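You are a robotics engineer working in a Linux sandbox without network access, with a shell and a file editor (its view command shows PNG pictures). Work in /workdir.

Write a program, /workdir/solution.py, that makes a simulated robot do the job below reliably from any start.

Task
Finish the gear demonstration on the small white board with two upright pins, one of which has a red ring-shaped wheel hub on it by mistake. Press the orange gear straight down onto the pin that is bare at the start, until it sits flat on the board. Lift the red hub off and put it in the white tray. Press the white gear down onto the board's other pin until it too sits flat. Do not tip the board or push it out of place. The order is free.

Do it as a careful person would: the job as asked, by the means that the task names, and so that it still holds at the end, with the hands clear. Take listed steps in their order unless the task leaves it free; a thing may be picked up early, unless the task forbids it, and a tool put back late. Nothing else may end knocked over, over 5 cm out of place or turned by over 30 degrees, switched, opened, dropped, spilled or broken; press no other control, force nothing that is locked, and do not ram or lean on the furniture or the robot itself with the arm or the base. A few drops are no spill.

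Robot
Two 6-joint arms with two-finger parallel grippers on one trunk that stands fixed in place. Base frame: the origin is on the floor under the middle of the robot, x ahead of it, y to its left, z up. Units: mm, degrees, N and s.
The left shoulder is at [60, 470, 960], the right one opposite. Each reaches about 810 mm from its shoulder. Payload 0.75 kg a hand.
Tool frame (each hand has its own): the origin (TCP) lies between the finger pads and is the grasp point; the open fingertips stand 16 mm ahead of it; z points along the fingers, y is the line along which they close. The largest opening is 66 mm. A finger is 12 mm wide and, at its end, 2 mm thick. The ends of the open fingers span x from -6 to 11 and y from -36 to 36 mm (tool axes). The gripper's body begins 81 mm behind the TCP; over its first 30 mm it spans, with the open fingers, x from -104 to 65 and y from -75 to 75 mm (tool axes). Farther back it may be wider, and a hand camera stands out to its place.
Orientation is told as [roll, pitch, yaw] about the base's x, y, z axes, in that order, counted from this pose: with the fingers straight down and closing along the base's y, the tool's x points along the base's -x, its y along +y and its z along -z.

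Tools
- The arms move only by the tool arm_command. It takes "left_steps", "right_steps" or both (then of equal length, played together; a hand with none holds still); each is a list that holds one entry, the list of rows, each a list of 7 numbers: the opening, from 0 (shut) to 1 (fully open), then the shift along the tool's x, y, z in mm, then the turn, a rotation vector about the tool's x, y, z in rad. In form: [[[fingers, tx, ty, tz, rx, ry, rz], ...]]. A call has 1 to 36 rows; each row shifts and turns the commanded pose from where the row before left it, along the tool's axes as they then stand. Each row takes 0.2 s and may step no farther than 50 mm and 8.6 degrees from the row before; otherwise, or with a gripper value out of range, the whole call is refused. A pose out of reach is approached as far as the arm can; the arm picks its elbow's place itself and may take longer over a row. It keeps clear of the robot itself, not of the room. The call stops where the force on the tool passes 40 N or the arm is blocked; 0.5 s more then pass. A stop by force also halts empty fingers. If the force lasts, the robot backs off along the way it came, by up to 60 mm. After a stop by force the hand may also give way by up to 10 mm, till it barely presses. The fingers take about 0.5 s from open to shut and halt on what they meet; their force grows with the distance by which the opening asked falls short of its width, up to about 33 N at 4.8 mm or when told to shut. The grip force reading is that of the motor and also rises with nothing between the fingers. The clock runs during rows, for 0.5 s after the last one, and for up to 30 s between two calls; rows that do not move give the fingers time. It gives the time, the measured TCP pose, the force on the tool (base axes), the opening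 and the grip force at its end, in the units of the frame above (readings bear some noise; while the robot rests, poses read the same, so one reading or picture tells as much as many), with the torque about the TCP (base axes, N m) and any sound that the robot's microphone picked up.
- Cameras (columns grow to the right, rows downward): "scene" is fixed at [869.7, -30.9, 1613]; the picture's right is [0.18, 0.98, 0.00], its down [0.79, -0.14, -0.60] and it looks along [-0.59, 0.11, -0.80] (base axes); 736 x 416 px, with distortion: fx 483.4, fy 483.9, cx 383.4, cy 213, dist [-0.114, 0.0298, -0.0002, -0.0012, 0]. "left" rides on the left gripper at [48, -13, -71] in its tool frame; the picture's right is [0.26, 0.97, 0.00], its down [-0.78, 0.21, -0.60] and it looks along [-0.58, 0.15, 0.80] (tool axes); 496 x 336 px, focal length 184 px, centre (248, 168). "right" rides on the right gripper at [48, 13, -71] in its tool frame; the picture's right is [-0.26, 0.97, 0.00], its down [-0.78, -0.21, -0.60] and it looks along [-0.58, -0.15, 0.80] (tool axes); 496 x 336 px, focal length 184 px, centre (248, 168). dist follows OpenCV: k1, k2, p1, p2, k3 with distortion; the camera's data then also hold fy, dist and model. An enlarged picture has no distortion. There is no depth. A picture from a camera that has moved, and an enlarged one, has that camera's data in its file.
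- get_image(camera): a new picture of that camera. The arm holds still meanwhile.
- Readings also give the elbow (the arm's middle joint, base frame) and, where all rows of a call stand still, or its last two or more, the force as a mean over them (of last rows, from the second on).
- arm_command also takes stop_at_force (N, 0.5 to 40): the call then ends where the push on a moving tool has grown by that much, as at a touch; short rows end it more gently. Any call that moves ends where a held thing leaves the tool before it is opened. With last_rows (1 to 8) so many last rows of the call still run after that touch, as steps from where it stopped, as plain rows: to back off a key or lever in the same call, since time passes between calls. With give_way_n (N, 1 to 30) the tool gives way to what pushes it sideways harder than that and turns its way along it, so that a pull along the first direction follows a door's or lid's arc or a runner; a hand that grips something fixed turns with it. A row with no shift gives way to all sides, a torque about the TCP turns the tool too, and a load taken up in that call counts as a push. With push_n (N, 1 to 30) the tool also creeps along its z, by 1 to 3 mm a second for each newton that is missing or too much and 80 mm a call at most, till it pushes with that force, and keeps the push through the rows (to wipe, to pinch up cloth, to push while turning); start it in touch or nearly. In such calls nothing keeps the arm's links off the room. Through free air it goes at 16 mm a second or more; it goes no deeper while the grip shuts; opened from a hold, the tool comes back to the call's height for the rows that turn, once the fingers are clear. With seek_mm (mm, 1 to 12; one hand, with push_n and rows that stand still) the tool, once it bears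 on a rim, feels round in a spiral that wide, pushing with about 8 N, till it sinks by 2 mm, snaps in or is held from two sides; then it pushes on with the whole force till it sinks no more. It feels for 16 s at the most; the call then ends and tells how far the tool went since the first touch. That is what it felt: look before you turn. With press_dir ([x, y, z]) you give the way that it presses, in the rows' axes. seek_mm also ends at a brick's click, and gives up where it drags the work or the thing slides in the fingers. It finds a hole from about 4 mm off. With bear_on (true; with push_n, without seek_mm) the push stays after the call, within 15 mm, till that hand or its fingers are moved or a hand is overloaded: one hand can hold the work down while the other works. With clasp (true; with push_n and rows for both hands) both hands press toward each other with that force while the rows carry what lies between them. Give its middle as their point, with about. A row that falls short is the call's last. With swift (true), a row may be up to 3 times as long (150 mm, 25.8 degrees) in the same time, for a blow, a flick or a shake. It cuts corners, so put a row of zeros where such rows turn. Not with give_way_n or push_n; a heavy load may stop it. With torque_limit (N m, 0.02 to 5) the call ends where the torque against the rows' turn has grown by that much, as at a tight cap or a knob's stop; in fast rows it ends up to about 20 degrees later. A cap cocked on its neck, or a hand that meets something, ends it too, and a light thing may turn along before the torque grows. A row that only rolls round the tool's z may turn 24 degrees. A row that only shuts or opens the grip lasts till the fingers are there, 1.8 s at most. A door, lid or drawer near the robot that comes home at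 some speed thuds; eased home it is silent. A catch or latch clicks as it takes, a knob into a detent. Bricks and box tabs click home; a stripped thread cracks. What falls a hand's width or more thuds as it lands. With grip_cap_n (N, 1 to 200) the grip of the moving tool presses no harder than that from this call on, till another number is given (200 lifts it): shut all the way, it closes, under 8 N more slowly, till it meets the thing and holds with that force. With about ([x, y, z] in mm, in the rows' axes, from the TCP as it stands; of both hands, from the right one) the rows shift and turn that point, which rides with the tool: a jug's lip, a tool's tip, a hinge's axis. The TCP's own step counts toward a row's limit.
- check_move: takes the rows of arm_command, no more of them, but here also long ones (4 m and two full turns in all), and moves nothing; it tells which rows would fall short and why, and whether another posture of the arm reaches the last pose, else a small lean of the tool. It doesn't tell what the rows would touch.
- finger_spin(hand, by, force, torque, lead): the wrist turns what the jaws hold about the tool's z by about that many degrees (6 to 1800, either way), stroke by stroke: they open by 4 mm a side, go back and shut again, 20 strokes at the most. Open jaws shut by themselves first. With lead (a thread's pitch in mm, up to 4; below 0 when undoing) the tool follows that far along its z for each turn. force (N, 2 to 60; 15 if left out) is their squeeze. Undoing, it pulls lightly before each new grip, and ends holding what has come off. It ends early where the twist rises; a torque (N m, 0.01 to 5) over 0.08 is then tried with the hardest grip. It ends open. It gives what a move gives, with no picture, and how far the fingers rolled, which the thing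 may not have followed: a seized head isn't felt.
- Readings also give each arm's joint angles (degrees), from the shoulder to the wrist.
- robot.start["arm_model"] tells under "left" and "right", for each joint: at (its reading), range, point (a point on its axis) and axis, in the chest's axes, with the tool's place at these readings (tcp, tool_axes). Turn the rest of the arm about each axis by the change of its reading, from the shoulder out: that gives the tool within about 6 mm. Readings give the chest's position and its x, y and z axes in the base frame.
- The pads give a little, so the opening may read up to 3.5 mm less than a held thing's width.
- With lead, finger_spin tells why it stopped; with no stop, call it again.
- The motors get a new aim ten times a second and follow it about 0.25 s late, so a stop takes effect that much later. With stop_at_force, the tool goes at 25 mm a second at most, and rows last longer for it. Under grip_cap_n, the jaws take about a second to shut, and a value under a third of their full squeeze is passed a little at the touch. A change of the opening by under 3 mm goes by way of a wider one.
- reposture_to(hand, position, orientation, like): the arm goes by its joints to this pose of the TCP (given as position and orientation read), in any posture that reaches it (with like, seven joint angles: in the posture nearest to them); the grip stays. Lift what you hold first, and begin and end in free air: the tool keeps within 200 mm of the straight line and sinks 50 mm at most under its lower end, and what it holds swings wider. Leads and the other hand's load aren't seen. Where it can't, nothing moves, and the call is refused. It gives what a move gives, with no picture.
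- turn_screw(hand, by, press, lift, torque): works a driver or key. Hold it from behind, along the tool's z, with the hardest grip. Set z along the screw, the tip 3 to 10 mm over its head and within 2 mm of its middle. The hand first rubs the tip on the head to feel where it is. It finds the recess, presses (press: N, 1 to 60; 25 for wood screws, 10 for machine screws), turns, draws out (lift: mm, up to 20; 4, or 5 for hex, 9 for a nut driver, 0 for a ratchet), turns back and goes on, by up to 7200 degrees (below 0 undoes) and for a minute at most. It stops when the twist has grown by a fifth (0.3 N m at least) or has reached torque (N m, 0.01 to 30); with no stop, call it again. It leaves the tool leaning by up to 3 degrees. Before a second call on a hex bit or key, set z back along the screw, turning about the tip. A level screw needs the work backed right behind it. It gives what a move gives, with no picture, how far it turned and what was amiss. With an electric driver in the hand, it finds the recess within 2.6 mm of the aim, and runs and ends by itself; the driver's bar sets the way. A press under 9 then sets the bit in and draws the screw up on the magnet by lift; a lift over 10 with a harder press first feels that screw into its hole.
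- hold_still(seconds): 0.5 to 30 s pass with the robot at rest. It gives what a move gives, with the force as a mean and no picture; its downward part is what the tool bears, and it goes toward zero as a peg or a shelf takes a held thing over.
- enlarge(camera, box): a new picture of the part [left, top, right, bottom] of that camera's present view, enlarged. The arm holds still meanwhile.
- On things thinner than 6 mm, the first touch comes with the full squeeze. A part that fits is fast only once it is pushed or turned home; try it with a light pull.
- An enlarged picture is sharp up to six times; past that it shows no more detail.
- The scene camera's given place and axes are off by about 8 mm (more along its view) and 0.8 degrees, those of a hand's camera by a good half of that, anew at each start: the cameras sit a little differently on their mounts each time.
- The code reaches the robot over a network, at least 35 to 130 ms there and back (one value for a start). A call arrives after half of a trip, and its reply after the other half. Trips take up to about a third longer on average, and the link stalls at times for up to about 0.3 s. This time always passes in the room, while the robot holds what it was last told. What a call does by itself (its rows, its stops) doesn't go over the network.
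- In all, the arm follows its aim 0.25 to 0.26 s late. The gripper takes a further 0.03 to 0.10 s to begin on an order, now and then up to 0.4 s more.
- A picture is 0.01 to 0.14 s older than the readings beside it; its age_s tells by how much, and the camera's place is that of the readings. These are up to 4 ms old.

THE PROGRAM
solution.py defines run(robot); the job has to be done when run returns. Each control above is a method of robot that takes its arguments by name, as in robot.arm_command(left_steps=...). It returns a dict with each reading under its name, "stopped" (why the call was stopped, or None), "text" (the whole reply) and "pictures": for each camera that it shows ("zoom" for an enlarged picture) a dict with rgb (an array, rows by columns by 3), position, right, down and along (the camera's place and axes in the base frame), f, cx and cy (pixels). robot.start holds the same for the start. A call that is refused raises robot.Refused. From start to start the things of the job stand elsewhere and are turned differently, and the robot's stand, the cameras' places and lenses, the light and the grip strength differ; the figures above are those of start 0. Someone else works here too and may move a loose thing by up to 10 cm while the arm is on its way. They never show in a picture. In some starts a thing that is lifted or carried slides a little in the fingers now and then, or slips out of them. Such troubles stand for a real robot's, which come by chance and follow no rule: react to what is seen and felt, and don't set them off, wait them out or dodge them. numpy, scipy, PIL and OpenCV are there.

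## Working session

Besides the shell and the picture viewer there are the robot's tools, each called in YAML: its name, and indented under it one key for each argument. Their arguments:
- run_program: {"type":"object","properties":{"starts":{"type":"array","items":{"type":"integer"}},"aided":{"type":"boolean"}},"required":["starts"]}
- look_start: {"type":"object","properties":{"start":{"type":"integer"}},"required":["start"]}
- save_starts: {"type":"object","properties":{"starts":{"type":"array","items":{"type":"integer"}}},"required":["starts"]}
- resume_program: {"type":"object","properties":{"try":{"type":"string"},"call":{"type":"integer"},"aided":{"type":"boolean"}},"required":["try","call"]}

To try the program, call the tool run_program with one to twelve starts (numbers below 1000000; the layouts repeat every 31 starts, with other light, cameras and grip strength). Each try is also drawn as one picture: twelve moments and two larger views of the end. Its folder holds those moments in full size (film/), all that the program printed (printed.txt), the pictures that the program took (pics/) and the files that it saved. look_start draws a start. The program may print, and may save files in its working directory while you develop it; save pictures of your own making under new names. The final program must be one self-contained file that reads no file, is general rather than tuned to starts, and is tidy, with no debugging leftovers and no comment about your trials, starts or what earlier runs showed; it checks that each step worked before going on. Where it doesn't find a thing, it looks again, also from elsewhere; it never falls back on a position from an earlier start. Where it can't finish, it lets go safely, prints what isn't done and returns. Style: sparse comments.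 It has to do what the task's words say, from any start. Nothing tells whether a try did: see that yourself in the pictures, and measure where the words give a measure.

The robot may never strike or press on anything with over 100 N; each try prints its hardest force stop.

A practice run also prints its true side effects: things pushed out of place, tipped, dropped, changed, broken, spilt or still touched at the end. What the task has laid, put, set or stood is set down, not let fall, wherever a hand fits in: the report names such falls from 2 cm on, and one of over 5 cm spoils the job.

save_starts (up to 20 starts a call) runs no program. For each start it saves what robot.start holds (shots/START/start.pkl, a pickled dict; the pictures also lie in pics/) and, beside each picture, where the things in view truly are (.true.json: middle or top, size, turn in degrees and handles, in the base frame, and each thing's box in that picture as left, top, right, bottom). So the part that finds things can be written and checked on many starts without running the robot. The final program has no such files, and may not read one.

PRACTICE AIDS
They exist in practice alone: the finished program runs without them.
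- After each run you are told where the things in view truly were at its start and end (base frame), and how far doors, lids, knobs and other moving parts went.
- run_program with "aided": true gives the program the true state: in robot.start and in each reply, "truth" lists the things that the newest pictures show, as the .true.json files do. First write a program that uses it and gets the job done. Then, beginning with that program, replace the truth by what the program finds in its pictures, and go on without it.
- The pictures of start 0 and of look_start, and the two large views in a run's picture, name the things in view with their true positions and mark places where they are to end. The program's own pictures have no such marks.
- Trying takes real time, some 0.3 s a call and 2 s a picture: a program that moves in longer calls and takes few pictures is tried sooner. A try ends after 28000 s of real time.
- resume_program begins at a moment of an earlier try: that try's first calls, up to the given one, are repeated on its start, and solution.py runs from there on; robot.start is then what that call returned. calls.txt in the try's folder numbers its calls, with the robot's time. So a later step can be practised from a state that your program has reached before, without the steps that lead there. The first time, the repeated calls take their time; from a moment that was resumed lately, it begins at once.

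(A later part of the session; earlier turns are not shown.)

run_program:
  starts: [333,334,335,336,337,338,339,340,341,342,343,344]

```text
start 333: the program ran to its end; ended at 170 s after 110 calls; force stops 0; side effects: none; picture: runs/040_start333/film.png
truly, at the start (base frame, mm): bored gear middle [403.0, 15.0, 904.0], turned 85.0 degrees; first gear pin top [389.0, 120.0, 908.0], turned -90.0 degrees; wheel hub middle [447.0, 116.0, 913.0], turned 0.0 degrees; white sorting tray top [409.0, -120.0, 903.0], turned 0.0 degrees; bored gear middle [360.0, 208.0, 904.0], turned 160.0 degrees; second gear pin top [447.0, 120.0, 908.0], turned -90.0 degrees; sorting tray middle [409.0, -120.0, 911.0], turned 0.0 degrees; gear board middle [419.0, 120.0, 913.0], turned 0.0 degrees; second island drawer middle [436.0, 301.0, 784.0], slid to 0.0 (shut 0.0, open 312.0); glue stick middle [590.0, 400.0, 948.0], turned 0.0 degrees; printed cube middle [589.0, 70.0, 914.0], turned 25.0 degrees; third island drawer middle [436.0, -283.0, 784.0], slid to 0.0 (shut 0.0, open 312.0); hex driver middle [690.0, 420.0, 910.0], turned 80.0 degrees; printed cube middle [659.0, -20.0, 914.0], turned 50.0 degrees; second pull-out board middle [478.0, 301.0, 681.0], slid to 0.0 (shut 0.0, open 300.0)
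truly, at the end (base frame, mm): bored gear middle [389.0, 119.0, 912.0], turned 92.0 degrees; first gear pin top [389.0, 119.0, 908.0], turned -90.0 degrees; wheel hub middle [410.0, -117.0, 908.0], turned -8.0 degrees; white sorting tray top [409.0, -120.0, 903.0], turned 0.0 degrees; bored gear middle [446.0, 119.0, 912.0], turned 174.0 degrees; second gear pin top [447.0, 119.0, 908.0], turned -90.0 degrees; glue stick middle [590.0, 400.0, 948.0], turned 0.0 degrees; second island drawer middle [436.0, 301.0, 784.0], slid to 0.0 (shut 0.0, open 312.0); third island drawer middle [436.0, -283.0, 784.0], slid to 0.0 (shut 0.0, open 312.0); sorting tray middle [409.0, -120.0, 911.0], turned 0.0 degrees; gear board middle [419.0, 119.0, 913.0], turned 0.0 degrees; white printer model dial middle [615.0, -525.0, 940.0], turned to -0.0 degrees (shut 0.0, open 60.0); hex driver middle [690.0, 420.0, 910.0], turned 80.0 degrees; second pull-out board middle [478.0, 301.0, 681.0], slid to 0.0 (shut 0.0, open 300.0)
truly, parts that move: second island drawer slides from 0 (shut) to 312 (open) mm: 0 at the start, 0 to 0 on the way, 0 at the end; third island drawer slides from 0 (shut) to 312 (open) mm: 0 at the start, 0 to 0 on the way, 0 at the end; second pull-out board slides from 0 (shut) to 300 (open) mm: 0 at the start, 0 to 0 on the way, 0 at the end; white printer model dial turns from 0 (shut) to 60 (open) degrees: -0 at the start, -0 to -0 on the way, -0 at the end; wheel hub rib slides from 0 (shut) to 2 (open) mm: -0 at the start, -0 to -0 on the way, -0 at the end; third pull-out board slides from 0 (shut) to 300 (open) mm: 0 at the start, 0 to 0 on the way, 0 at the end
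Done: both gears sit on their pins and the hub is in the tray.

start 334: the program ran to its end; ended at 159 s after 102 calls; force stops 0; side effects: none; picture: runs/040_start334/film.png
truly, at the start (base frame, mm): bored gear middle [416.0, -17.0, 904.0], turned 83.0 degrees; first gear pin top [500.0, 80.0, 908.0], turned -90.0 degrees; wheel hub middle [558.0, 76.0, 913.0], turned 0.0 degrees; white sorting tray top [520.0, -160.0, 903.0], turned 0.0 degrees; bored gear middle [470.0, 225.0, 904.0], turned -142.0 degrees; second gear pin top [558.0, 80.0, 908.0], turned -90.0 degrees; sorting tray middle [520.0, -160.0, 911.0], turned 0.0 degrees; gear board middle [530.0, 80.0, 913.0], turned 0.0 degrees; third island drawer middle [486.0, -283.0, 784.0], slid to 0.0 (shut 0.0, open 312.0); second island drawer middle [486.0, 301.0, 784.0], slid to 0.0 (shut 0.0, open 312.0)
truly, at the end (base frame, mm): bored gear middle [500.0, 79.0, 912.0], turned 106.0 degrees; first gear pin top [500.0, 79.0, 908.0], turned -91.0 degrees; wheel hub middle [521.0, -160.0, 908.0], turned -27.0 degrees; white sorting tray top [520.0, -160.0, 903.0], turned 0.0 degrees; bored gear middle [559.0, 78.0, 912.0], turned -158.0 degrees; second gear pin top [558.0, 78.0, 908.0], turned -91.0 degrees; glue stick middle [640.0, 400.0, 948.0], turned 0.0 degrees; second island drawer middle [486.0, 301.0, 784.0], slid to 0.0 (shut 0.0, open 312.0); sorting tray middle [520.0, -160.0, 911.0], turned 0.0 degrees; wheel hub rib middle [532.0, -166.0, 910.0], slid to -0.0 (shut 0.0, open 2.0); third island drawer middle [486.0, -283.0, 784.0], slid to 0.0 (shut 0.0, open 312.0); white printer model dial middle [665.0, -525.0, 940.0], turned to -0.0 degrees (shut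 0.0, open 60.0); gear board middle [530.0, 79.0, 913.0], turned -1.0 degrees
truly, parts that move: third island drawer slides from 0 (shut) to 312 (open) mm: 0 at the start, 0 to 0 on the way, 0 at the end; second island drawer slides from 0 (shut) to 312 (open) mm: 0 at the start, 0 to 0 on the way, 0 at the end; white printer model dial turns from 0 (shut) to 60 (open) degrees: -0 at the start, -0 to -0 on the way, -0 at the end; second pull-out board slides from 0 (shut) to 300 (open) mm: 0 at the start, 0 to 0 on the way, 0 at the end; wheel hub rib slides from 0 (shut) to 2 (open) mm: -0 at the start, -0 to -0 on the way, -0 at the end; third pull-out board slides from 0 (shut) to 300 (open) mm: 0 at the start, 0 to 0 on the way, 0 at the end
Done: both gears sit on their pins and the hub is in the tray.

start 335: the program ran to its end; ended at 156 s after 101 calls; force stops 0; side effects: none; picture: runs/040_start335/film.png
truly, at the start (base frame, mm): bored gear middle [348.0, 17.0, 904.0], turned -164.0 degrees; first gear pin top [455.0, 120.0, 908.0], turned -90.0 degrees; wheel hub middle [513.0, 116.0, 913.0], turned 0.0 degrees; white sorting tray top [475.0, -120.0, 903.0], turned 0.0 degrees; bored gear middle [444.0, 223.0, 904.0], turned 99.0 degrees; second gear pin top [513.0, 120.0, 908.0], turned -90.0 degrees; gear board middle [485.0, 120.0, 913.0], turned 0.0 degrees; sorting tray middle [475.0, -120.0, 911.0], turned 0.0 degrees; second island drawer middle [486.0, 301.0, 784.0], slid to 0.0 (shut 0.0, open 312.0); glue stick middle [640.0, 400.0, 948.0], turned 0.0 degrees; printed cube middle [655.0, 70.0, 914.0], turned 25.0 degrees; third island drawer middle [486.0, -283.0, 784.0], slid to 0.0 (shut 0.0, open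 312.0); second pull-out board middle [528.0, 301.0, 681.0], slid to 0.0 (shut 0.0, open 300.0); hex driver middle [740.0, 420.0, 910.0], turned 80.0 degrees
truly, at the end (base frame, mm): bored gear middle [455.0, 118.0, 912.0], turned -151.0 degrees; first gear pin top [455.0, 119.0, 908.0], turned -91.0 degrees; wheel hub middle [477.0, -120.0, 908.0], turned -34.0 degrees; white sorting tray top [475.0, -120.0, 903.0], turned 0.0 degrees; bored gear middle [513.0, 118.0, 912.0], turned 100.0 degrees; second gear pin top [513.0, 118.0, 908.0], turned -91.0 degrees; glue stick middle [640.0, 400.0, 948.0], turned 0.0 degrees; second island drawer middle [486.0, 301.0, 784.0], slid to 0.0 (shut 0.0, open 312.0); third island drawer middle [486.0, -283.0, 784.0], slid to 0.0 (shut 0.0, open 312.0); sorting tray middle [475.0, -120.0, 911.0], turned 0.0 degrees; gear board middle [485.0, 119.0, 913.0], turned -1.0 degrees; white printer model dial middle [665.0, -525.0, 940.0], turned to -0.0 degrees (shut 0.0, open 60.0); hex driver middle [740.0, 420.0, 910.0], turned 80.0 degrees
truly, parts that move: second island drawer slides from 0 (shut) to 312 (open) mm: 0 at the start, 0 to 0 on the way, 0 at the end; third island drawer slides from 0 (shut) to 312 (open) mm: 0 at the start, 0 to 0 on the way, 0 at the end; second pull-out board slides from 0 (shut) to 300 (open) mm: 0 at the start, 0 to 0 on the way, 0 at the end; white printer model dial turns from 0 (shut) to 60 (open) degrees: -0 at the start, -0 to -0 on the way, -0 at the end; wheel hub rib slides from 0 (shut) to 2 (open) mm: -0 at the start, -0 to -0 on the way, -0 at the end; third pull-out board slides from 0 (shut) to 300 (open) mm: 0 at the start, 0 to 0 on the way, 0 at the end
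Done: both gears sit on their pins and the hub is in the tray.

start 336: the program ran to its end; ended at 137 s after 84 calls; force stops 0; side effects: none; picture: runs/040_start336/film.png
truly, at the start (base frame, mm): bored gear middle [424.0, 87.0, 904.0], turned -93.0 degrees; first gear pin top [399.0, 170.0, 908.0], turned -90.0 degrees; wheel hub middle [457.0, 166.0, 913.0], turned 0.0 degrees; white sorting tray top [419.0, -70.0, 903.0], turned 0.0 degrees; bored gear middle [435.0, 275.0, 904.0], turned -157.0 degrees; second gear pin top [457.0, 170.0, 908.0], turned -90.0 degrees; gear board middle [429.0, 170.0, 913.0], turned 0.0 degrees; sorting tray middle [419.0, -70.0, 911.0], turned 0.0 degrees; printed cube middle [599.0, 120.0, 914.0], turned 25.0 degrees; second island drawer middle [486.0, 351.0, 784.0], slid to 0.0 (shut 0.0, open 312.0); glue stick middle [640.0, 450.0, 948.0], turned 0.0 degrees; third island drawer middle [486.0, -233.0, 784.0], slid to 0.0 (shut 0.0, open 312.0); printed cube middle [669.0, 30.0, 914.0], turned 50.0 degrees
truly, at the end (base frame, mm): bored gear middle [398.0, 170.0, 912.0], turned -56.0 degrees; first gear pin top [398.0, 170.0, 908.0], turned -91.0 degrees; wheel hub middle [418.0, -71.0, 908.0], turned -21.0 degrees; white sorting tray top [419.0, -70.0, 903.0], turned 0.0 degrees; bored gear middle [456.0, 169.0, 912.0], turned -152.0 degrees; second gear pin top [456.0, 169.0, 908.0], turned -91.0 degrees; gear board middle [428.0, 169.0, 913.0], turned -1.0 degrees; second island drawer middle [486.0, 351.0, 784.0], slid to 0.0 (shut 0.0, open 312.0); white printer model dial middle [665.0, -475.0, 940.0], turned to -0.0 degrees (shut 0.0, open 60.0); third island drawer middle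 [486.0, -233.0, 784.0], slid to 0.0 (shut 0.0, open 312.0); wheel hub rib middle [429.0, -75.0, 910.0], slid to -0.0 (shut 0.0, open 2.0); sorting tray middle [419.0, -70.0, 911.0], turned 0.0 degrees; printed cube middle [599.0, 120.0, 914.0], turned 25.0 degrees
truly, parts that move: second island drawer slides from 0 (shut) to 312 (open) mm: 0 at the start, 0 to 0 on the way, 0 at the end; third island drawer slides from 0 (shut) to 312 (open) mm: 0 at the start, 0 to 0 on the way, 0 at the end; white printer model dial turns from 0 (shut) to 60 (open) degrees: -0 at the start, -0 to -0 on the way, -0 at the end; second pull-out board slides from 0 (shut) to 300 (open) mm: 0 at the start, 0 to 0 on the way, 0 at the end; wheel hub rib slides from 0 (shut) to 2 (open) mm: -0 at the start, -0 to -0 on the way, -0 at the end; third pull-out board slides from 0 (shut) to 300 (open) mm: 0 at the start, 0 to 0 on the way, 0 at the end
Done: both gears sit on their pins and the hub is in the tray.

start 337: the program ran to its end; ended at 120 s after 82 calls; force stops 0; side effects: none; picture: runs/040_start337/film.png
truly, at the start (base frame, mm): bored gear middle [329.0, 99.0, 904.0], turned 117.0 degrees; first gear pin top [419.0, 170.0, 908.0], turned -90.0 degrees; wheel hub middle [477.0, 166.0, 913.0], turned 0.0 degrees; white sorting tray top [439.0, -70.0, 903.0], turned 0.0 degrees; bored gear middle [441.0, 331.0, 904.0], turned -103.0 degrees; second gear pin top [477.0, 170.0, 908.0], turned -90.0 degrees; sorting tray middle [439.0, -70.0, 911.0], turned 0.0 degrees; gear board middle [449.0, 170.0, 913.0], turned 0.0 degrees; second island drawer middle [436.0, 351.0, 784.0], slid to 0.0 (shut 0.0, open 312.0); glue stick middle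 [590.0, 450.0, 948.0], turned 0.0 degrees; printed cube middle [619.0, 120.0, 914.0], turned 25.0 degrees; third island drawer middle [436.0, -233.0, 784.0], slid to 0.0 (shut 0.0, open 312.0); hex driver middle [690.0, 470.0, 910.0], turned 80.0 degrees; printed cube middle [689.0, 30.0, 914.0], turned 50.0 degrees
truly, at the end (base frame, mm): bored gear middle [418.0, 169.0, 912.0], turned 132.0 degrees; first gear pin top [418.0, 169.0, 908.0], turned -90.0 degrees; wheel hub middle [435.0, -71.0, 908.0], turned -13.0 degrees; white sorting tray top [439.0, -70.0, 903.0], turned 0.0 degrees; bored gear middle [476.0, 169.0, 912.0], turned -114.0 degrees; second gear pin top [476.0, 169.0, 908.0], turned -90.0 degrees; glue stick middle [590.0, 450.0, 948.0], turned 0.0 degrees; gear board middle [448.0, 169.0, 913.0], turned 0.0 degrees; white printer model dial middle [615.0, -475.0, 940.0], turned to -0.0 degrees (shut 0.0, open 60.0); wheel hub rib middle [447.0, -74.0, 910.0], slid to -0.0 (shut 0.0, open 2.0); sorting tray middle [439.0, -70.0, 911.0], turned 0.0 degrees; hex driver middle [690.0, 470.0, 910.0], turned 80.0 degrees; white printer bed carriage middle [673.0, -625.0, 1021.0], slid to -0.0 (shut -50.0, open 30.0); white printer build plate middle [673.0, -625.0, 1057.0], turned -90.0 degrees; white printer gantry middle [658.0, -625.0, 1232.0], slid to -0.0 (shut -100.0, open 10.0); white printer print head middle [655.0, -625.0, 1249.0], slid to 0.0 (shut -90.0, open 90.0)
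truly, parts that move: second island drawer slides from 0 (shut) to 312 (open) mm: 0 at the start, 0 to 0 on the way, 0 at the end; third island drawer slides from 0 (shut) to 312 (open) mm: 0 at the start, 0 to 0 on the way, 0 at the end; white printer model dial turns from 0 (shut) to 60 (open) degrees: -0 at the start, -0 to -0 on the way, -0 at the end; white printer bed carriage slides from -50 (shut) to 30 (open) mm: -0 at the start, -0 to -0 on the way, -0 at the end; wheel hub rib slides from 0 (shut) to 2 (open) mm: -0 at the start, -0 to -0 on the way, -0 at the end; white printer gantry slides from -100 (shut) to 10 (open) mm: -0 at the start, -0 to -0 on the way, -0 at the end; white printer print head slides from -90 (shut) to 90 (open) mm: 0 at the start, 0 to 0 on the way, 0 at the end
Done: both gears sit on their pins and the hub is in the tray.

start 338: the program ran to its end; ended at 132 s after 81 calls; force stops 0; side effects: none; picture: runs/040_start338/film.png
truly, at the start (base frame, mm): bored gear middle [411.0, -20.0, 904.0], turned -145.0 degrees; first gear pin top [375.0, 70.0, 908.0], turned -90.0 degrees; wheel hub middle [433.0, 66.0, 913.0], turned 0.0 degrees; white sorting tray top [395.0, -170.0, 903.0], turned 0.0 degrees; bored gear middle [330.0, 175.0, 904.0], turned -15.0 degrees; second gear pin top [433.0, 70.0, 908.0], turned -90.0 degrees; sorting tray middle [395.0, -170.0, 911.0], turned 0.0 degrees; gear board middle [405.0, 70.0, 913.0], turned 0.0 degrees; printed cube middle [575.0, 20.0, 914.0], turned 25.0 degrees; second island drawer middle [436.0, 251.0, 784.0], slid to 0.0 (shut 0.0, open 312.0); printed cube middle [645.0, -70.0, 914.0], turned 50.0 degrees; third island drawer middle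 [436.0, -333.0, 784.0], slid to 0.0 (shut 0.0, open 312.0); glue stick middle [590.0, 350.0, 948.0], turned 0.0 degrees
truly, at the end (base frame, mm): bored gear middle [373.0, 66.0, 912.0], turned -142.0 degrees; first gear pin top [372.0, 66.0, 908.0], turned -90.0 degrees; wheel hub middle [395.0, -170.0, 908.0], turned 0.0 degrees; white sorting tray top [395.0, -170.0, 903.0], turned 0.0 degrees; bored gear middle [430.0, 66.0, 912.0], turned 4.0 degrees; second gear pin top [430.0, 67.0, 908.0], turned -90.0 degrees; sorting tray middle [395.0, -170.0, 911.0], turned 0.0 degrees; glue stick middle [590.0, 350.0, 948.0], turned 0.0 degrees; third island drawer middle [436.0, -333.0, 784.0], slid to 0.0 (shut 0.0, open 312.0); second island drawer middle [436.0, 251.0, 784.0], slid to 0.0 (shut 0.0, open 312.0); gear board middle [402.0, 67.0, 913.0], turned 0.0 degrees; memory stick middle [665.0, -230.0, 905.0], turned 30.0 degrees
truly, parts that move: second island drawer slides from 0 (shut) to 312 (open) mm: 0 at the start, 0 to 0 on the way, 0 at the end; third island drawer slides from 0 (shut) to 312 (open) mm: 0 at the start, 0 to 0 on the way, 0 at the end; white printer model dial turns from 0 (shut) to 60 (open) degrees: -0 at the start, -0 to -0 on the way, -0 at the end; third pull-out board slides from 0 (shut) to 300 (open) mm: 0 at the start, 0 to 0 on the way, 0 at the end; second pull-out board slides from 0 (shut) to 300 (open) mm: 0 at the start, 0 to 0 on the way, 0 at the end; wheel hub rib slides from 0 (shut) to 2 (open) mm: -0 at the start, -0 to -0 on the way, -0 at the end
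Done: both gears sit on their pins and the hub is in the tray.

start 339: the program ran to its end; ended at 144 s after 96 calls; force stops 0; side effects: none; picture: runs/040_start339/film.png
truly, at the start (base frame, mm): bored gear middle [469.0, 0.0, 904.0], turned -29.0 degrees; first gear pin top [495.0, 120.0, 908.0], turned -90.0 degrees; wheel hub middle [553.0, 116.0, 913.0], turned 0.0 degrees; white sorting tray top [515.0, -120.0, 903.0], turned 0.0 degrees; bored gear middle [533.0, 208.0, 904.0], turned -69.0 degrees; second gear pin top [553.0, 120.0, 908.0], turned -90.0 degrees; gear board middle [525.0, 120.0, 913.0], turned 0.0 degrees; sorting tray middle [515.0, -120.0, 911.0], turned 0.0 degrees; second island drawer middle [436.0, 301.0, 784.0], slid to 0.0 (shut 0.0, open 312.0); glue stick middle [590.0, 400.0, 948.0], turned 0.0 degrees; third island drawer middle [436.0, -283.0, 784.0], slid to 0.0 (shut 0.0, open 312.0); hex driver middle [690.0, 420.0, 910.0], turned 80.0 degrees; printed cube middle [695.0, 70.0, 914.0], turned 25.0 degrees; second pull-out board middle [478.0, 301.0, 681.0], slid to 0.0 (shut 0.0, open 300.0)
truly, at the end (base frame, mm): bored gear middle [494.0, 118.0, 912.0], turned -21.0 degrees; first gear pin top [495.0, 118.0, 908.0], turned -91.0 degrees; wheel hub middle [513.0, -120.0, 908.0], turned -23.0 degrees; white sorting tray top [515.0, -120.0, 903.0], turned 0.0 degrees; bored gear middle [553.0, 117.0, 912.0], turned -75.0 degrees; second gear pin top [553.0, 118.0, 908.0], turned -91.0 degrees; glue stick middle [590.0, 400.0, 948.0], turned 0.0 degrees; third island drawer middle [436.0, -283.0, 784.0], slid to 0.0 (shut 0.0, open 312.0); white printer model dial middle [615.0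, -525.0, 940.0], turned to -0.0 degrees (shut 0.0, open 60.0); sorting tray middle [515.0, -120.0, 911.0], turned 0.0 degrees; gear board middle [525.0, 118.0, 913.0], turned -1.0 degrees; hex driver middle [690.0, 420.0, 910.0], turned 80.0 degrees
truly, parts that move: second island drawer slides from 0 (shut) to 312 (open) mm: 0 at the start, 0 to 0 on the way, 0 at the end; third island drawer slides from 0 (shut) to 312 (open) mm: 0 at the start, 0 to 0 on the way, 0 at the end; second pull-out board slides from 0 (shut) to 300 (open) mm: 0 at the start, 0 to 0 on the way, 0 at the end; white printer model dial turns from 0 (shut) to 60 (open) degrees: -0 at the start, -0 to -0 on the way, -0 at the end; wheel hub rib slides from 0 (shut) to 2 (open) mm: -0 at the start, -0 to -0 on the way, -0 at the end; third pull-out board slides from 0 (shut) to 300 (open) mm: 0 at the start, 0 to 0 on the way, 0 at the end
Done: both gears sit on their pins and the hub is in the tray.

start 340: the program ran to its end; ended at 149 s after 99 calls; force stops 0; side effects: none; picture: runs/040_start340/film.png
truly, at the start (base frame, mm): bored gear middle [538.0, 35.0, 904.0], turned -159.0 degrees; first gear pin top [534.0, 170.0, 908.0], turned -90.0 degrees; wheel hub middle [592.0, 166.0, 913.0], turned 0.0 degrees; white sorting tray top [554.0, -70.0, 903.0], turned 0.0 degrees; bored gear middle [433.0, 300.0, 904.0], turned -77.0 degrees; second gear pin top [592.0, 170.0, 908.0], turned -90.0 degrees; gear board middle [564.0, 170.0, 913.0], turned 0.0 degrees; second island drawer middle [486.0, 351.0, 784.0], slid to 0.0 (shut 0.0, open 312.0); white printer bed carriage middle [723.0, -625.0, 1021.0], slid to -0.0 (shut -50.0, open 30.0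); white printer build plate middle [723.0, -625.0, 1057.0], turned -90.0 degrees; white printer model dial middle [665.0, -475.0, 940.0], turned to -0.0 degrees (shut 0.0, open 60.0); white printer print button middle [605.0, -895.0, 939.0], slid to -0.0 (shut 0.0, open 3.0); white printer gantry middle [708.0, -625.0, 1232.0], slid to -0.0 (shut -100.0, open 10.0); white printer print head middle [705.0, -625.0, 1249.0], slid to 0.0 (shut -90.0, open 90.0); glue stick middle [640.0, 450.0, 948.0], turned 0.0 degrees; sorting tray middle [554.0, -70.0, 911.0], turned 0.0 degrees
truly, at the end (base frame, mm): bored gear middle [532.0, 169.0, 912.0], turned -131.0 degrees; first gear pin top [533.0, 170.0, 908.0], turned -90.0 degrees; wheel hub middle [554.0, -69.0, 908.0], turned -34.0 degrees; white sorting tray top [554.0, -70.0, 903.0], turned 0.0 degrees; bored gear middle [590.0, 169.0, 912.0], turned -77.0 degrees; second gear pin top [591.0, 169.0, 908.0], turned -90.0 degrees; second island drawer middle [486.0, 351.0, 784.0], slid to 0.0 (shut 0.0, open 312.0); glue stick middle [640.0, 450.0, 948.0], turned 0.0 degrees; gear board middle [563.0, 170.0, 913.0], turned 0.0 degrees; white printer model dial middle [665.0, -475.0, 940.0], turned to -0.0 degrees (shut 0.0, open 60.0); third island drawer middle [486.0, -233.0, 784.0], slid to 0.0 (shut 0.0, open 312.0); sorting tray middle [554.0, -70.0, 911.0], turned 0.0 degrees
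truly, parts that move: second island drawer slides from 0 (shut) to 312 (open) mm: 0 at the start, 0 to 0 on the way, 0 at the end; white printer bed carriage slides from -50 (shut) to 30 (open) mm: -0 at the start, -0 to -0 on the way, -0 at the end; white printer model dial turns from 0 (shut) to 60 (open) degrees: -0 at the start, -0 to -0 on the way, -0 at the end; white printer print button slides from 0 (shut) to 3 (open) mm: -0 at the start, -0 to -0 on the way, -0 at the end; white printer gantry slides from -100 (shut) to 10 (open) mm: -0 at the start, -0 to -0 on the way, -0 at the end; white printer print head slides from -90 (shut) to 90 (open) mm: 0 at the start, 0 to 0 on the way, 0 at the end; wheel hub rib slides from 0 (shut) to 2 (open) mm: -0 at the start, -0 to -0 on the way, -0 at the end; third island drawer slides from 0 (shut) to 312 (open) mm: 0 at the start, 0 to 0 on the way, 0 at the end
Done: both gears sit on their pins and the hub is in the tray.

start 341: the program ran to its end; ended at 151 s after 100 calls; force stops 0; side effects: none; picture: runs/040_start341/film.png
truly, at the start (base frame, mm): bored gear middle [468.0, 84.0, 904.0], turned -20.0 degrees; first gear pin top [533.0, 170.0, 908.0], turned -90.0 degrees; wheel hub middle [591.0, 166.0, 913.0], turned 0.0 degrees; white sorting tray top [553.0, -70.0, 903.0], turned 0.0 degrees; bored gear middle [425.0, 253.0, 904.0], turned 84.0 degrees; second gear pin top [591.0, 170.0, 908.0], turned -90.0 degrees; gear board middle [563.0, 170.0, 913.0], turned 0.0 degrees; second island drawer middle [486.0, 351.0, 784.0], slid to 0.0 (shut 0.0, open 312.0); sorting tray middle [553.0, -70.0, 911.0], turned 0.0 degrees; glue stick middle [640.0, 450.0, 948.0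], turned 0.0 degrees; third island drawer middle [486.0, -233.0, 784.0], slid to 0.0 (shut 0.0, open 312.0); hex driver middle [740.0, 470.0, 910.0], turned 80.0 degrees; printed cube middle [733.0, 120.0, 914.0], turned 25.0 degrees; second pull-out board middle [528.0, 351.0, 681.0], slid to 0.0 (shut 0.0, open 300.0)
truly, at the end (base frame, mm): bored gear middle [533.0, 168.0, 912.0], turned -8.0 degrees; first gear pin top [533.0, 169.0, 908.0], turned -90.0 degrees; wheel hub middle [552.0, -67.0, 908.0], turned -35.0 degrees; white sorting tray top [553.0, -70.0, 903.0], turned 0.0 degrees; bored gear middle [591.0, 167.0, 912.0], turned 93.0 degrees; second gear pin top [591.0, 168.0, 908.0], turned -90.0 degrees; glue stick middle [640.0, 450.0, 948.0], turned 0.0 degrees; gear board middle [563.0, 169.0, 913.0], turned 0.0 degrees; white printer model dial middle [665.0, -475.0, 940.0], turned to -0.0 degrees (shut 0.0, open 60.0); third island drawer middle [486.0, -233.0, 784.0], slid to 0.0 (shut 0.0, open 312.0); sorting tray middle [553.0, -70.0, 911.0], turned 0.0 degrees
truly, parts that move: second island drawer slides from 0 (shut) to 312 (open) mm: 0 at the start, 0 to 0 on the way, 0 at the end; third island drawer slides from 0 (shut) to 312 (open) mm: 0 at the start, 0 to 0 on the way, 0 at the end; second pull-out board slides from 0 (shut) to 300 (open) mm: 0 at the start, 0 to 0 on the way, 0 at the end; white printer model dial turns from 0 (shut) to 60 (open) degrees: -0 at the start, -0 to -0 on the way, -0 at the end; wheel hub rib slides from 0 (shut) to 2 (open) mm: -0 at the start, -0 to -0 on the way, -0 at the end; third pull-out board slides from 0 (shut) to 300 (open) mm: 0 at the start, 0 to 0 on the way, 0 at the end
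Done: both gears sit on their pins and the hub is in the tray.

start 342: the program ran to its end; ended at 149 s after 96 calls; force stops 0; side effects: none; picture: runs/040_start342/film.png
truly, at the start (base frame, mm): bored gear middle [379.0, -4.0, 904.0], turned -139.0 degrees; first gear pin top [485.0, 70.0, 908.0], turned -90.0 degrees; wheel hub middle [543.0, 66.0, 913.0], turned 0.0 degrees; white sorting tray top [505.0, -170.0, 903.0], turned 0.0 degrees; bored gear middle [457.0, 235.0, 904.0], turned -24.0 degrees; second gear pin top [543.0, 70.0, 908.0], turned -90.0 degrees; gear board middle [515.0, 70.0, 913.0], turned 0.0 degrees; sorting tray middle [505.0, -170.0, 911.0], turned 0.0 degrees; second island drawer middle [436.0, 251.0, 784.0], slid to 0.0 (shut 0.0, open 312.0); glue stick middle [590.0, 350.0, 948.0], turned 0.0 degrees; third island drawer middle [436.0, -333.0, 784.0], slid to 0.0 (shut 0.0, open 312.0); second pull-out board middle [478.0, 251.0, 681.0], slid to 0.0 (shut 0.0, open 300.0); hex driver middle [690.0, 370.0, 910.0], turned 80.0 degrees; printed cube middle [685.0, 20.0, 914.0], turned 25.0 degrees
truly, at the end (base frame, mm): bored gear middle [485.0, 69.0, 912.0], turned -123.0 degrees; first gear pin top [485.0, 69.0, 908.0], turned -91.0 degrees; wheel hub middle [504.0, -171.0, 908.0], turned -33.0 degrees; white sorting tray top [505.0, -170.0, 903.0], turned 0.0 degrees; bored gear middle [542.0, 68.0, 912.0], turned -40.0 degrees; second gear pin top [543.0, 68.0, 908.0], turned -91.0 degrees; glue stick middle [590.0, 350.0, 948.0], turned 0.0 degrees; third island drawer middle [436.0, -333.0, 784.0], slid to 0.0 (shut 0.0, open 312.0); sorting tray middle [505.0, -170.0, 911.0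], turned 0.0 degrees; hex driver middle [690.0, 370.0, 910.0], turned 80.0 degrees; gear board middle [515.0, 68.0, 913.0], turned -1.0 degrees
truly, parts that move: second island drawer slides from 0 (shut) to 312 (open) mm: 0 at the start, 0 to 0 on the way, 0 at the end; third island drawer slides from 0 (shut) to 312 (open) mm: 0 at the start, 0 to 0 on the way, 0 at the end; second pull-out board slides from 0 (shut) to 300 (open) mm: 0 at the start, 0 to 0 on the way, 0 at the end; white printer model dial turns from 0 (shut) to 60 (open) degrees: -0 at the start, -0 to -0 on the way, -0 at the end; third pull-out board slides from 0 (shut) to 300 (open) mm: 0 at the start, 0 to 0 on the way, 0 at the end; wheel hub rib slides from 0 (shut) to 2 (open) mm: -0 at the start, -0 to -0 on the way, -0 at the end
Done: both gears sit on their pins and the hub is in the tray.

start 343: the program ran to its end; ended at 130 s after 91 calls; force stops 0; side effects: none; picture: runs/040_start343/film.png
truly, at the start (base frame, mm): bored gear middle [433.0, -4.0, 904.0], turned -126.0 degrees; first gear pin top [465.0, 120.0, 908.0], turned -90.0 degrees; wheel hub middle [523.0, 116.0, 913.0], turned 0.0 degrees; white sorting tray top [485.0, -120.0, 903.0], turned 0.0 degrees; bored gear middle [381.0, 274.0, 904.0], turned -152.0 degrees; second gear pin top [523.0, 120.0, 908.0], turned -90.0 degrees; sorting tray middle [485.0, -120.0, 911.0], turned 0.0 degrees; gear board middle [495.0, 120.0, 913.0], turned 0.0 degrees; second island drawer middle [486.0, 301.0, 784.0], slid to 0.0 (shut 0.0, open 312.0); glue stick middle [640.0, 400.0, 948.0], turned 0.0 degrees; third island drawer middle [486.0, -283.0, 784.0], slid to 0.0 (shut 0.0,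 open 312.0); printed cube middle [665.0, 70.0, 914.0], turned 25.0 degrees
truly, at the end (base frame, mm): bored gear middle [464.0, 119.0, 912.0], turned -115.0 degrees; first gear pin top [465.0, 120.0, 908.0], turned -90.0 degrees; wheel hub middle [484.0, -121.0, 908.0], turned -22.0 degrees; white sorting tray top [485.0, -120.0, 903.0], turned 0.0 degrees; bored gear middle [522.0, 119.0, 912.0], turned -159.0 degrees; second gear pin top [523.0, 120.0, 908.0], turned -90.0 degrees; glue stick middle [640.0, 400.0, 948.0], turned 0.0 degrees; second island drawer middle [486.0, 301.0, 784.0], slid to 0.0 (shut 0.0, open 312.0); third island drawer middle [486.0, -283.0, 784.0], slid to 0.0 (shut 0.0, open 312.0); sorting tray middle [485.0, -120.0, 911.0], turned 0.0 degrees; gear board middle [495.0, 120.0, 913.0], turned 0.0 degrees; white printer model dial middle [665.0, -525.0, 940.0], turned to -0.0 degrees (shut 0.0, open 60.0)
truly, parts that move: second island drawer slides from 0 (shut) to 312 (open) mm: 0 at the start, 0 to 0 on the way, 0 at the end; third island drawer slides from 0 (shut) to 312 (open) mm: 0 at the start, 0 to 0 on the way, 0 at the end; second pull-out board slides from 0 (shut) to 300 (open) mm: 0 at the start, 0 to 0 on the way, 0 at the end; wheel hub rib slides from 0 (shut) to 2 (open) mm: -0 at the start, -0 to -0 on the way, -0 at the end; third pull-out board slides from 0 (shut) to 300 (open) mm: 0 at the start, 0 to 0 on the way, 0 at the end; white printer model dial turns from 0 (shut) to 60 (open) degrees: -0 at the start, -0 to -0 on the way, -0 at the end
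Done: both gears sit on their pins and the hub is in the tray.

start 344: the program ran to its end; ended at 149 s after 101 calls; force stops 0; side effects: none; picture: runs/040_start344/film.png
truly, at the start (base frame, mm): bored gear middle [351.0, 79.0, 904.0], turned -68.0 degrees; first gear pin top [450.0, 105.0, 908.0], turned -90.0 degrees; wheel hub middle [508.0, 101.0, 913.0], turned 0.0 degrees; white sorting tray top [470.0, -135.0, 903.0], turned 0.0 degrees; bored gear middle [481.0, 249.0, 904.0], turned 7.0 degrees; second gear pin top [508.0, 105.0, 908.0], turned -90.0 degrees; sorting tray middle [470.0, -135.0, 911.0], turned 0.0 degrees; gear board middle [480.0, 105.0, 913.0], turned 0.0 degrees; second island drawer middle [436.0, 351.0, 784.0], slid to 0.0 (shut 0.0, open 312.0); third island drawer middle [436.0, -233.0, 784.0], slid to 0.0 (shut 0.0, open 312.0); glue stick middle [590.0, 450.0, 948.0], turned 0.0 degrees; printed cube middle [650.0, 55.0, 914.0], turned 25.0 degrees
truly, at the end (base frame, mm): bored gear middle [449.0, 105.0, 912.0], turned -56.0 degrees; first gear pin top [449.0, 105.0, 908.0], turned -91.0 degrees; wheel hub middle [465.0, -135.0, 908.0], turned -27.0 degrees; white sorting tray top [470.0, -135.0, 903.0], turned 0.0 degrees; bored gear middle [506.0, 103.0, 912.0], turned 5.0 degrees; second gear pin top [507.0, 104.0, 908.0], turned -91.0 degrees; glue stick middle [590.0, 450.0, 948.0], turned 0.0 degrees; second island drawer middle [436.0, 351.0, 784.0], slid to 0.0 (shut 0.0, open 312.0); white printer model dial middle [615.0, -475.0, 940.0], turned to -0.0 degrees (shut 0.0, open 60.0); sorting tray middle [470.0, -135.0, 911.0], turned 0.0 degrees; third island drawer middle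 [436.0, -233.0, 784.0], slid to 0.0 (shut 0.0, open 312.0); gear board middle [479.0, 104.0, 913.0], turned -1.0 degrees; hex driver middle [690.0, 470.0, 910.0], turned 80.0 degrees; white printer bed carriage middle [673.0, -625.0, 1021.0], slid to -0.0 (shut -50.0, open 30.0); white printer build plate middle [673.0, -625.0, 1057.0], turned -90.0 degrees; white printer gantry middle [658.0, -625.0, 1232.0], slid to -0.0 (shut -100.0, open 10.0)
truly, parts that move: second island drawer slides from 0 (shut) to 312 (open) mm: 0 at the start, 0 to 0 on the way, 0 at the end; third island drawer slides from 0 (shut) to 312 (open) mm: 0 at the start, 0 to 0 on the way, 0 at the end; white printer bed carriage slides from -50 (shut) to 30 (open) mm: -0 at the start, -0 to -0 on the way, -0 at the end; white printer gantry slides from -100 (shut) to 10 (open) mm: -0 at the start, -0 to -0 on the way, -0 at the end; wheel hub rib slides from 0 (shut) to 2 (open) mm: -0 at the start, -0 to -0 on the way, -0 at the end; third pull-out board slides from 0 (shut) to 300 (open) mm: 0 at the start, 0 to 0 on the way, 0 at the end; white printer model dial turns from 0 (shut) to 60 (open) degrees: -0 at the start, -0 to -0 on the way, -0 at the end
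Done: both gears sit on their pins and the hub is in the tray.
```

View /workdir/runs/039_start326/film.png

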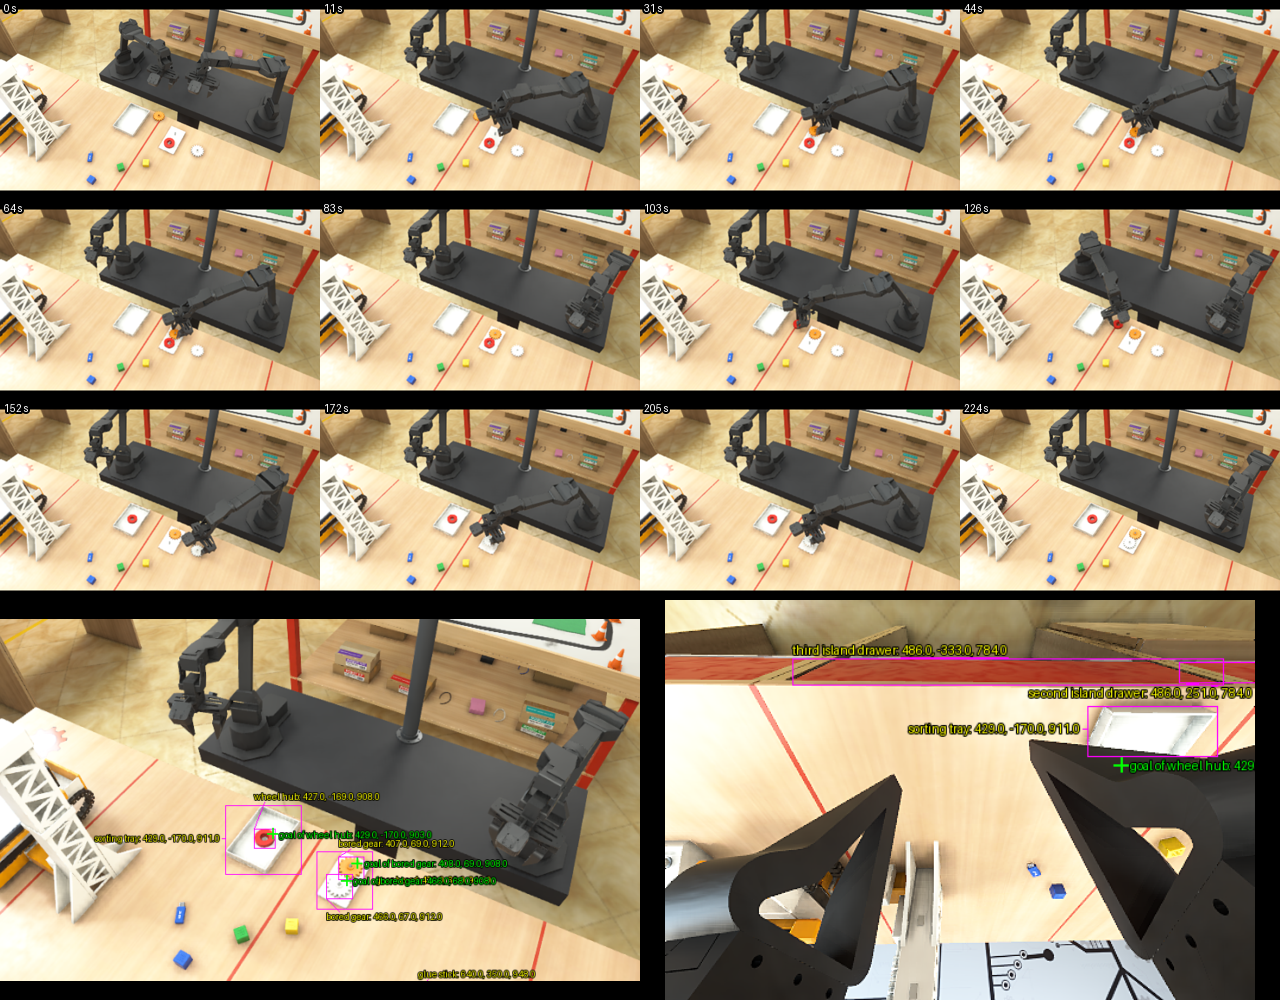

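```bash
cd /workdir && md5sum solution.py out/final_candidate3.py && wc -l solution.py && python3 -m py_compile solution.py && echo compiled && grep -nE "open\(|truth|pickle|imwrite|\.save\(|np\.load" solution.py | head
```

```text
81e94ccc9f21d46880595ac65fc225ee  solution.py
81e94ccc9f21d46880595ac65fc225ee  out/final_candidate3.py
1335 solution.py
compiled
```

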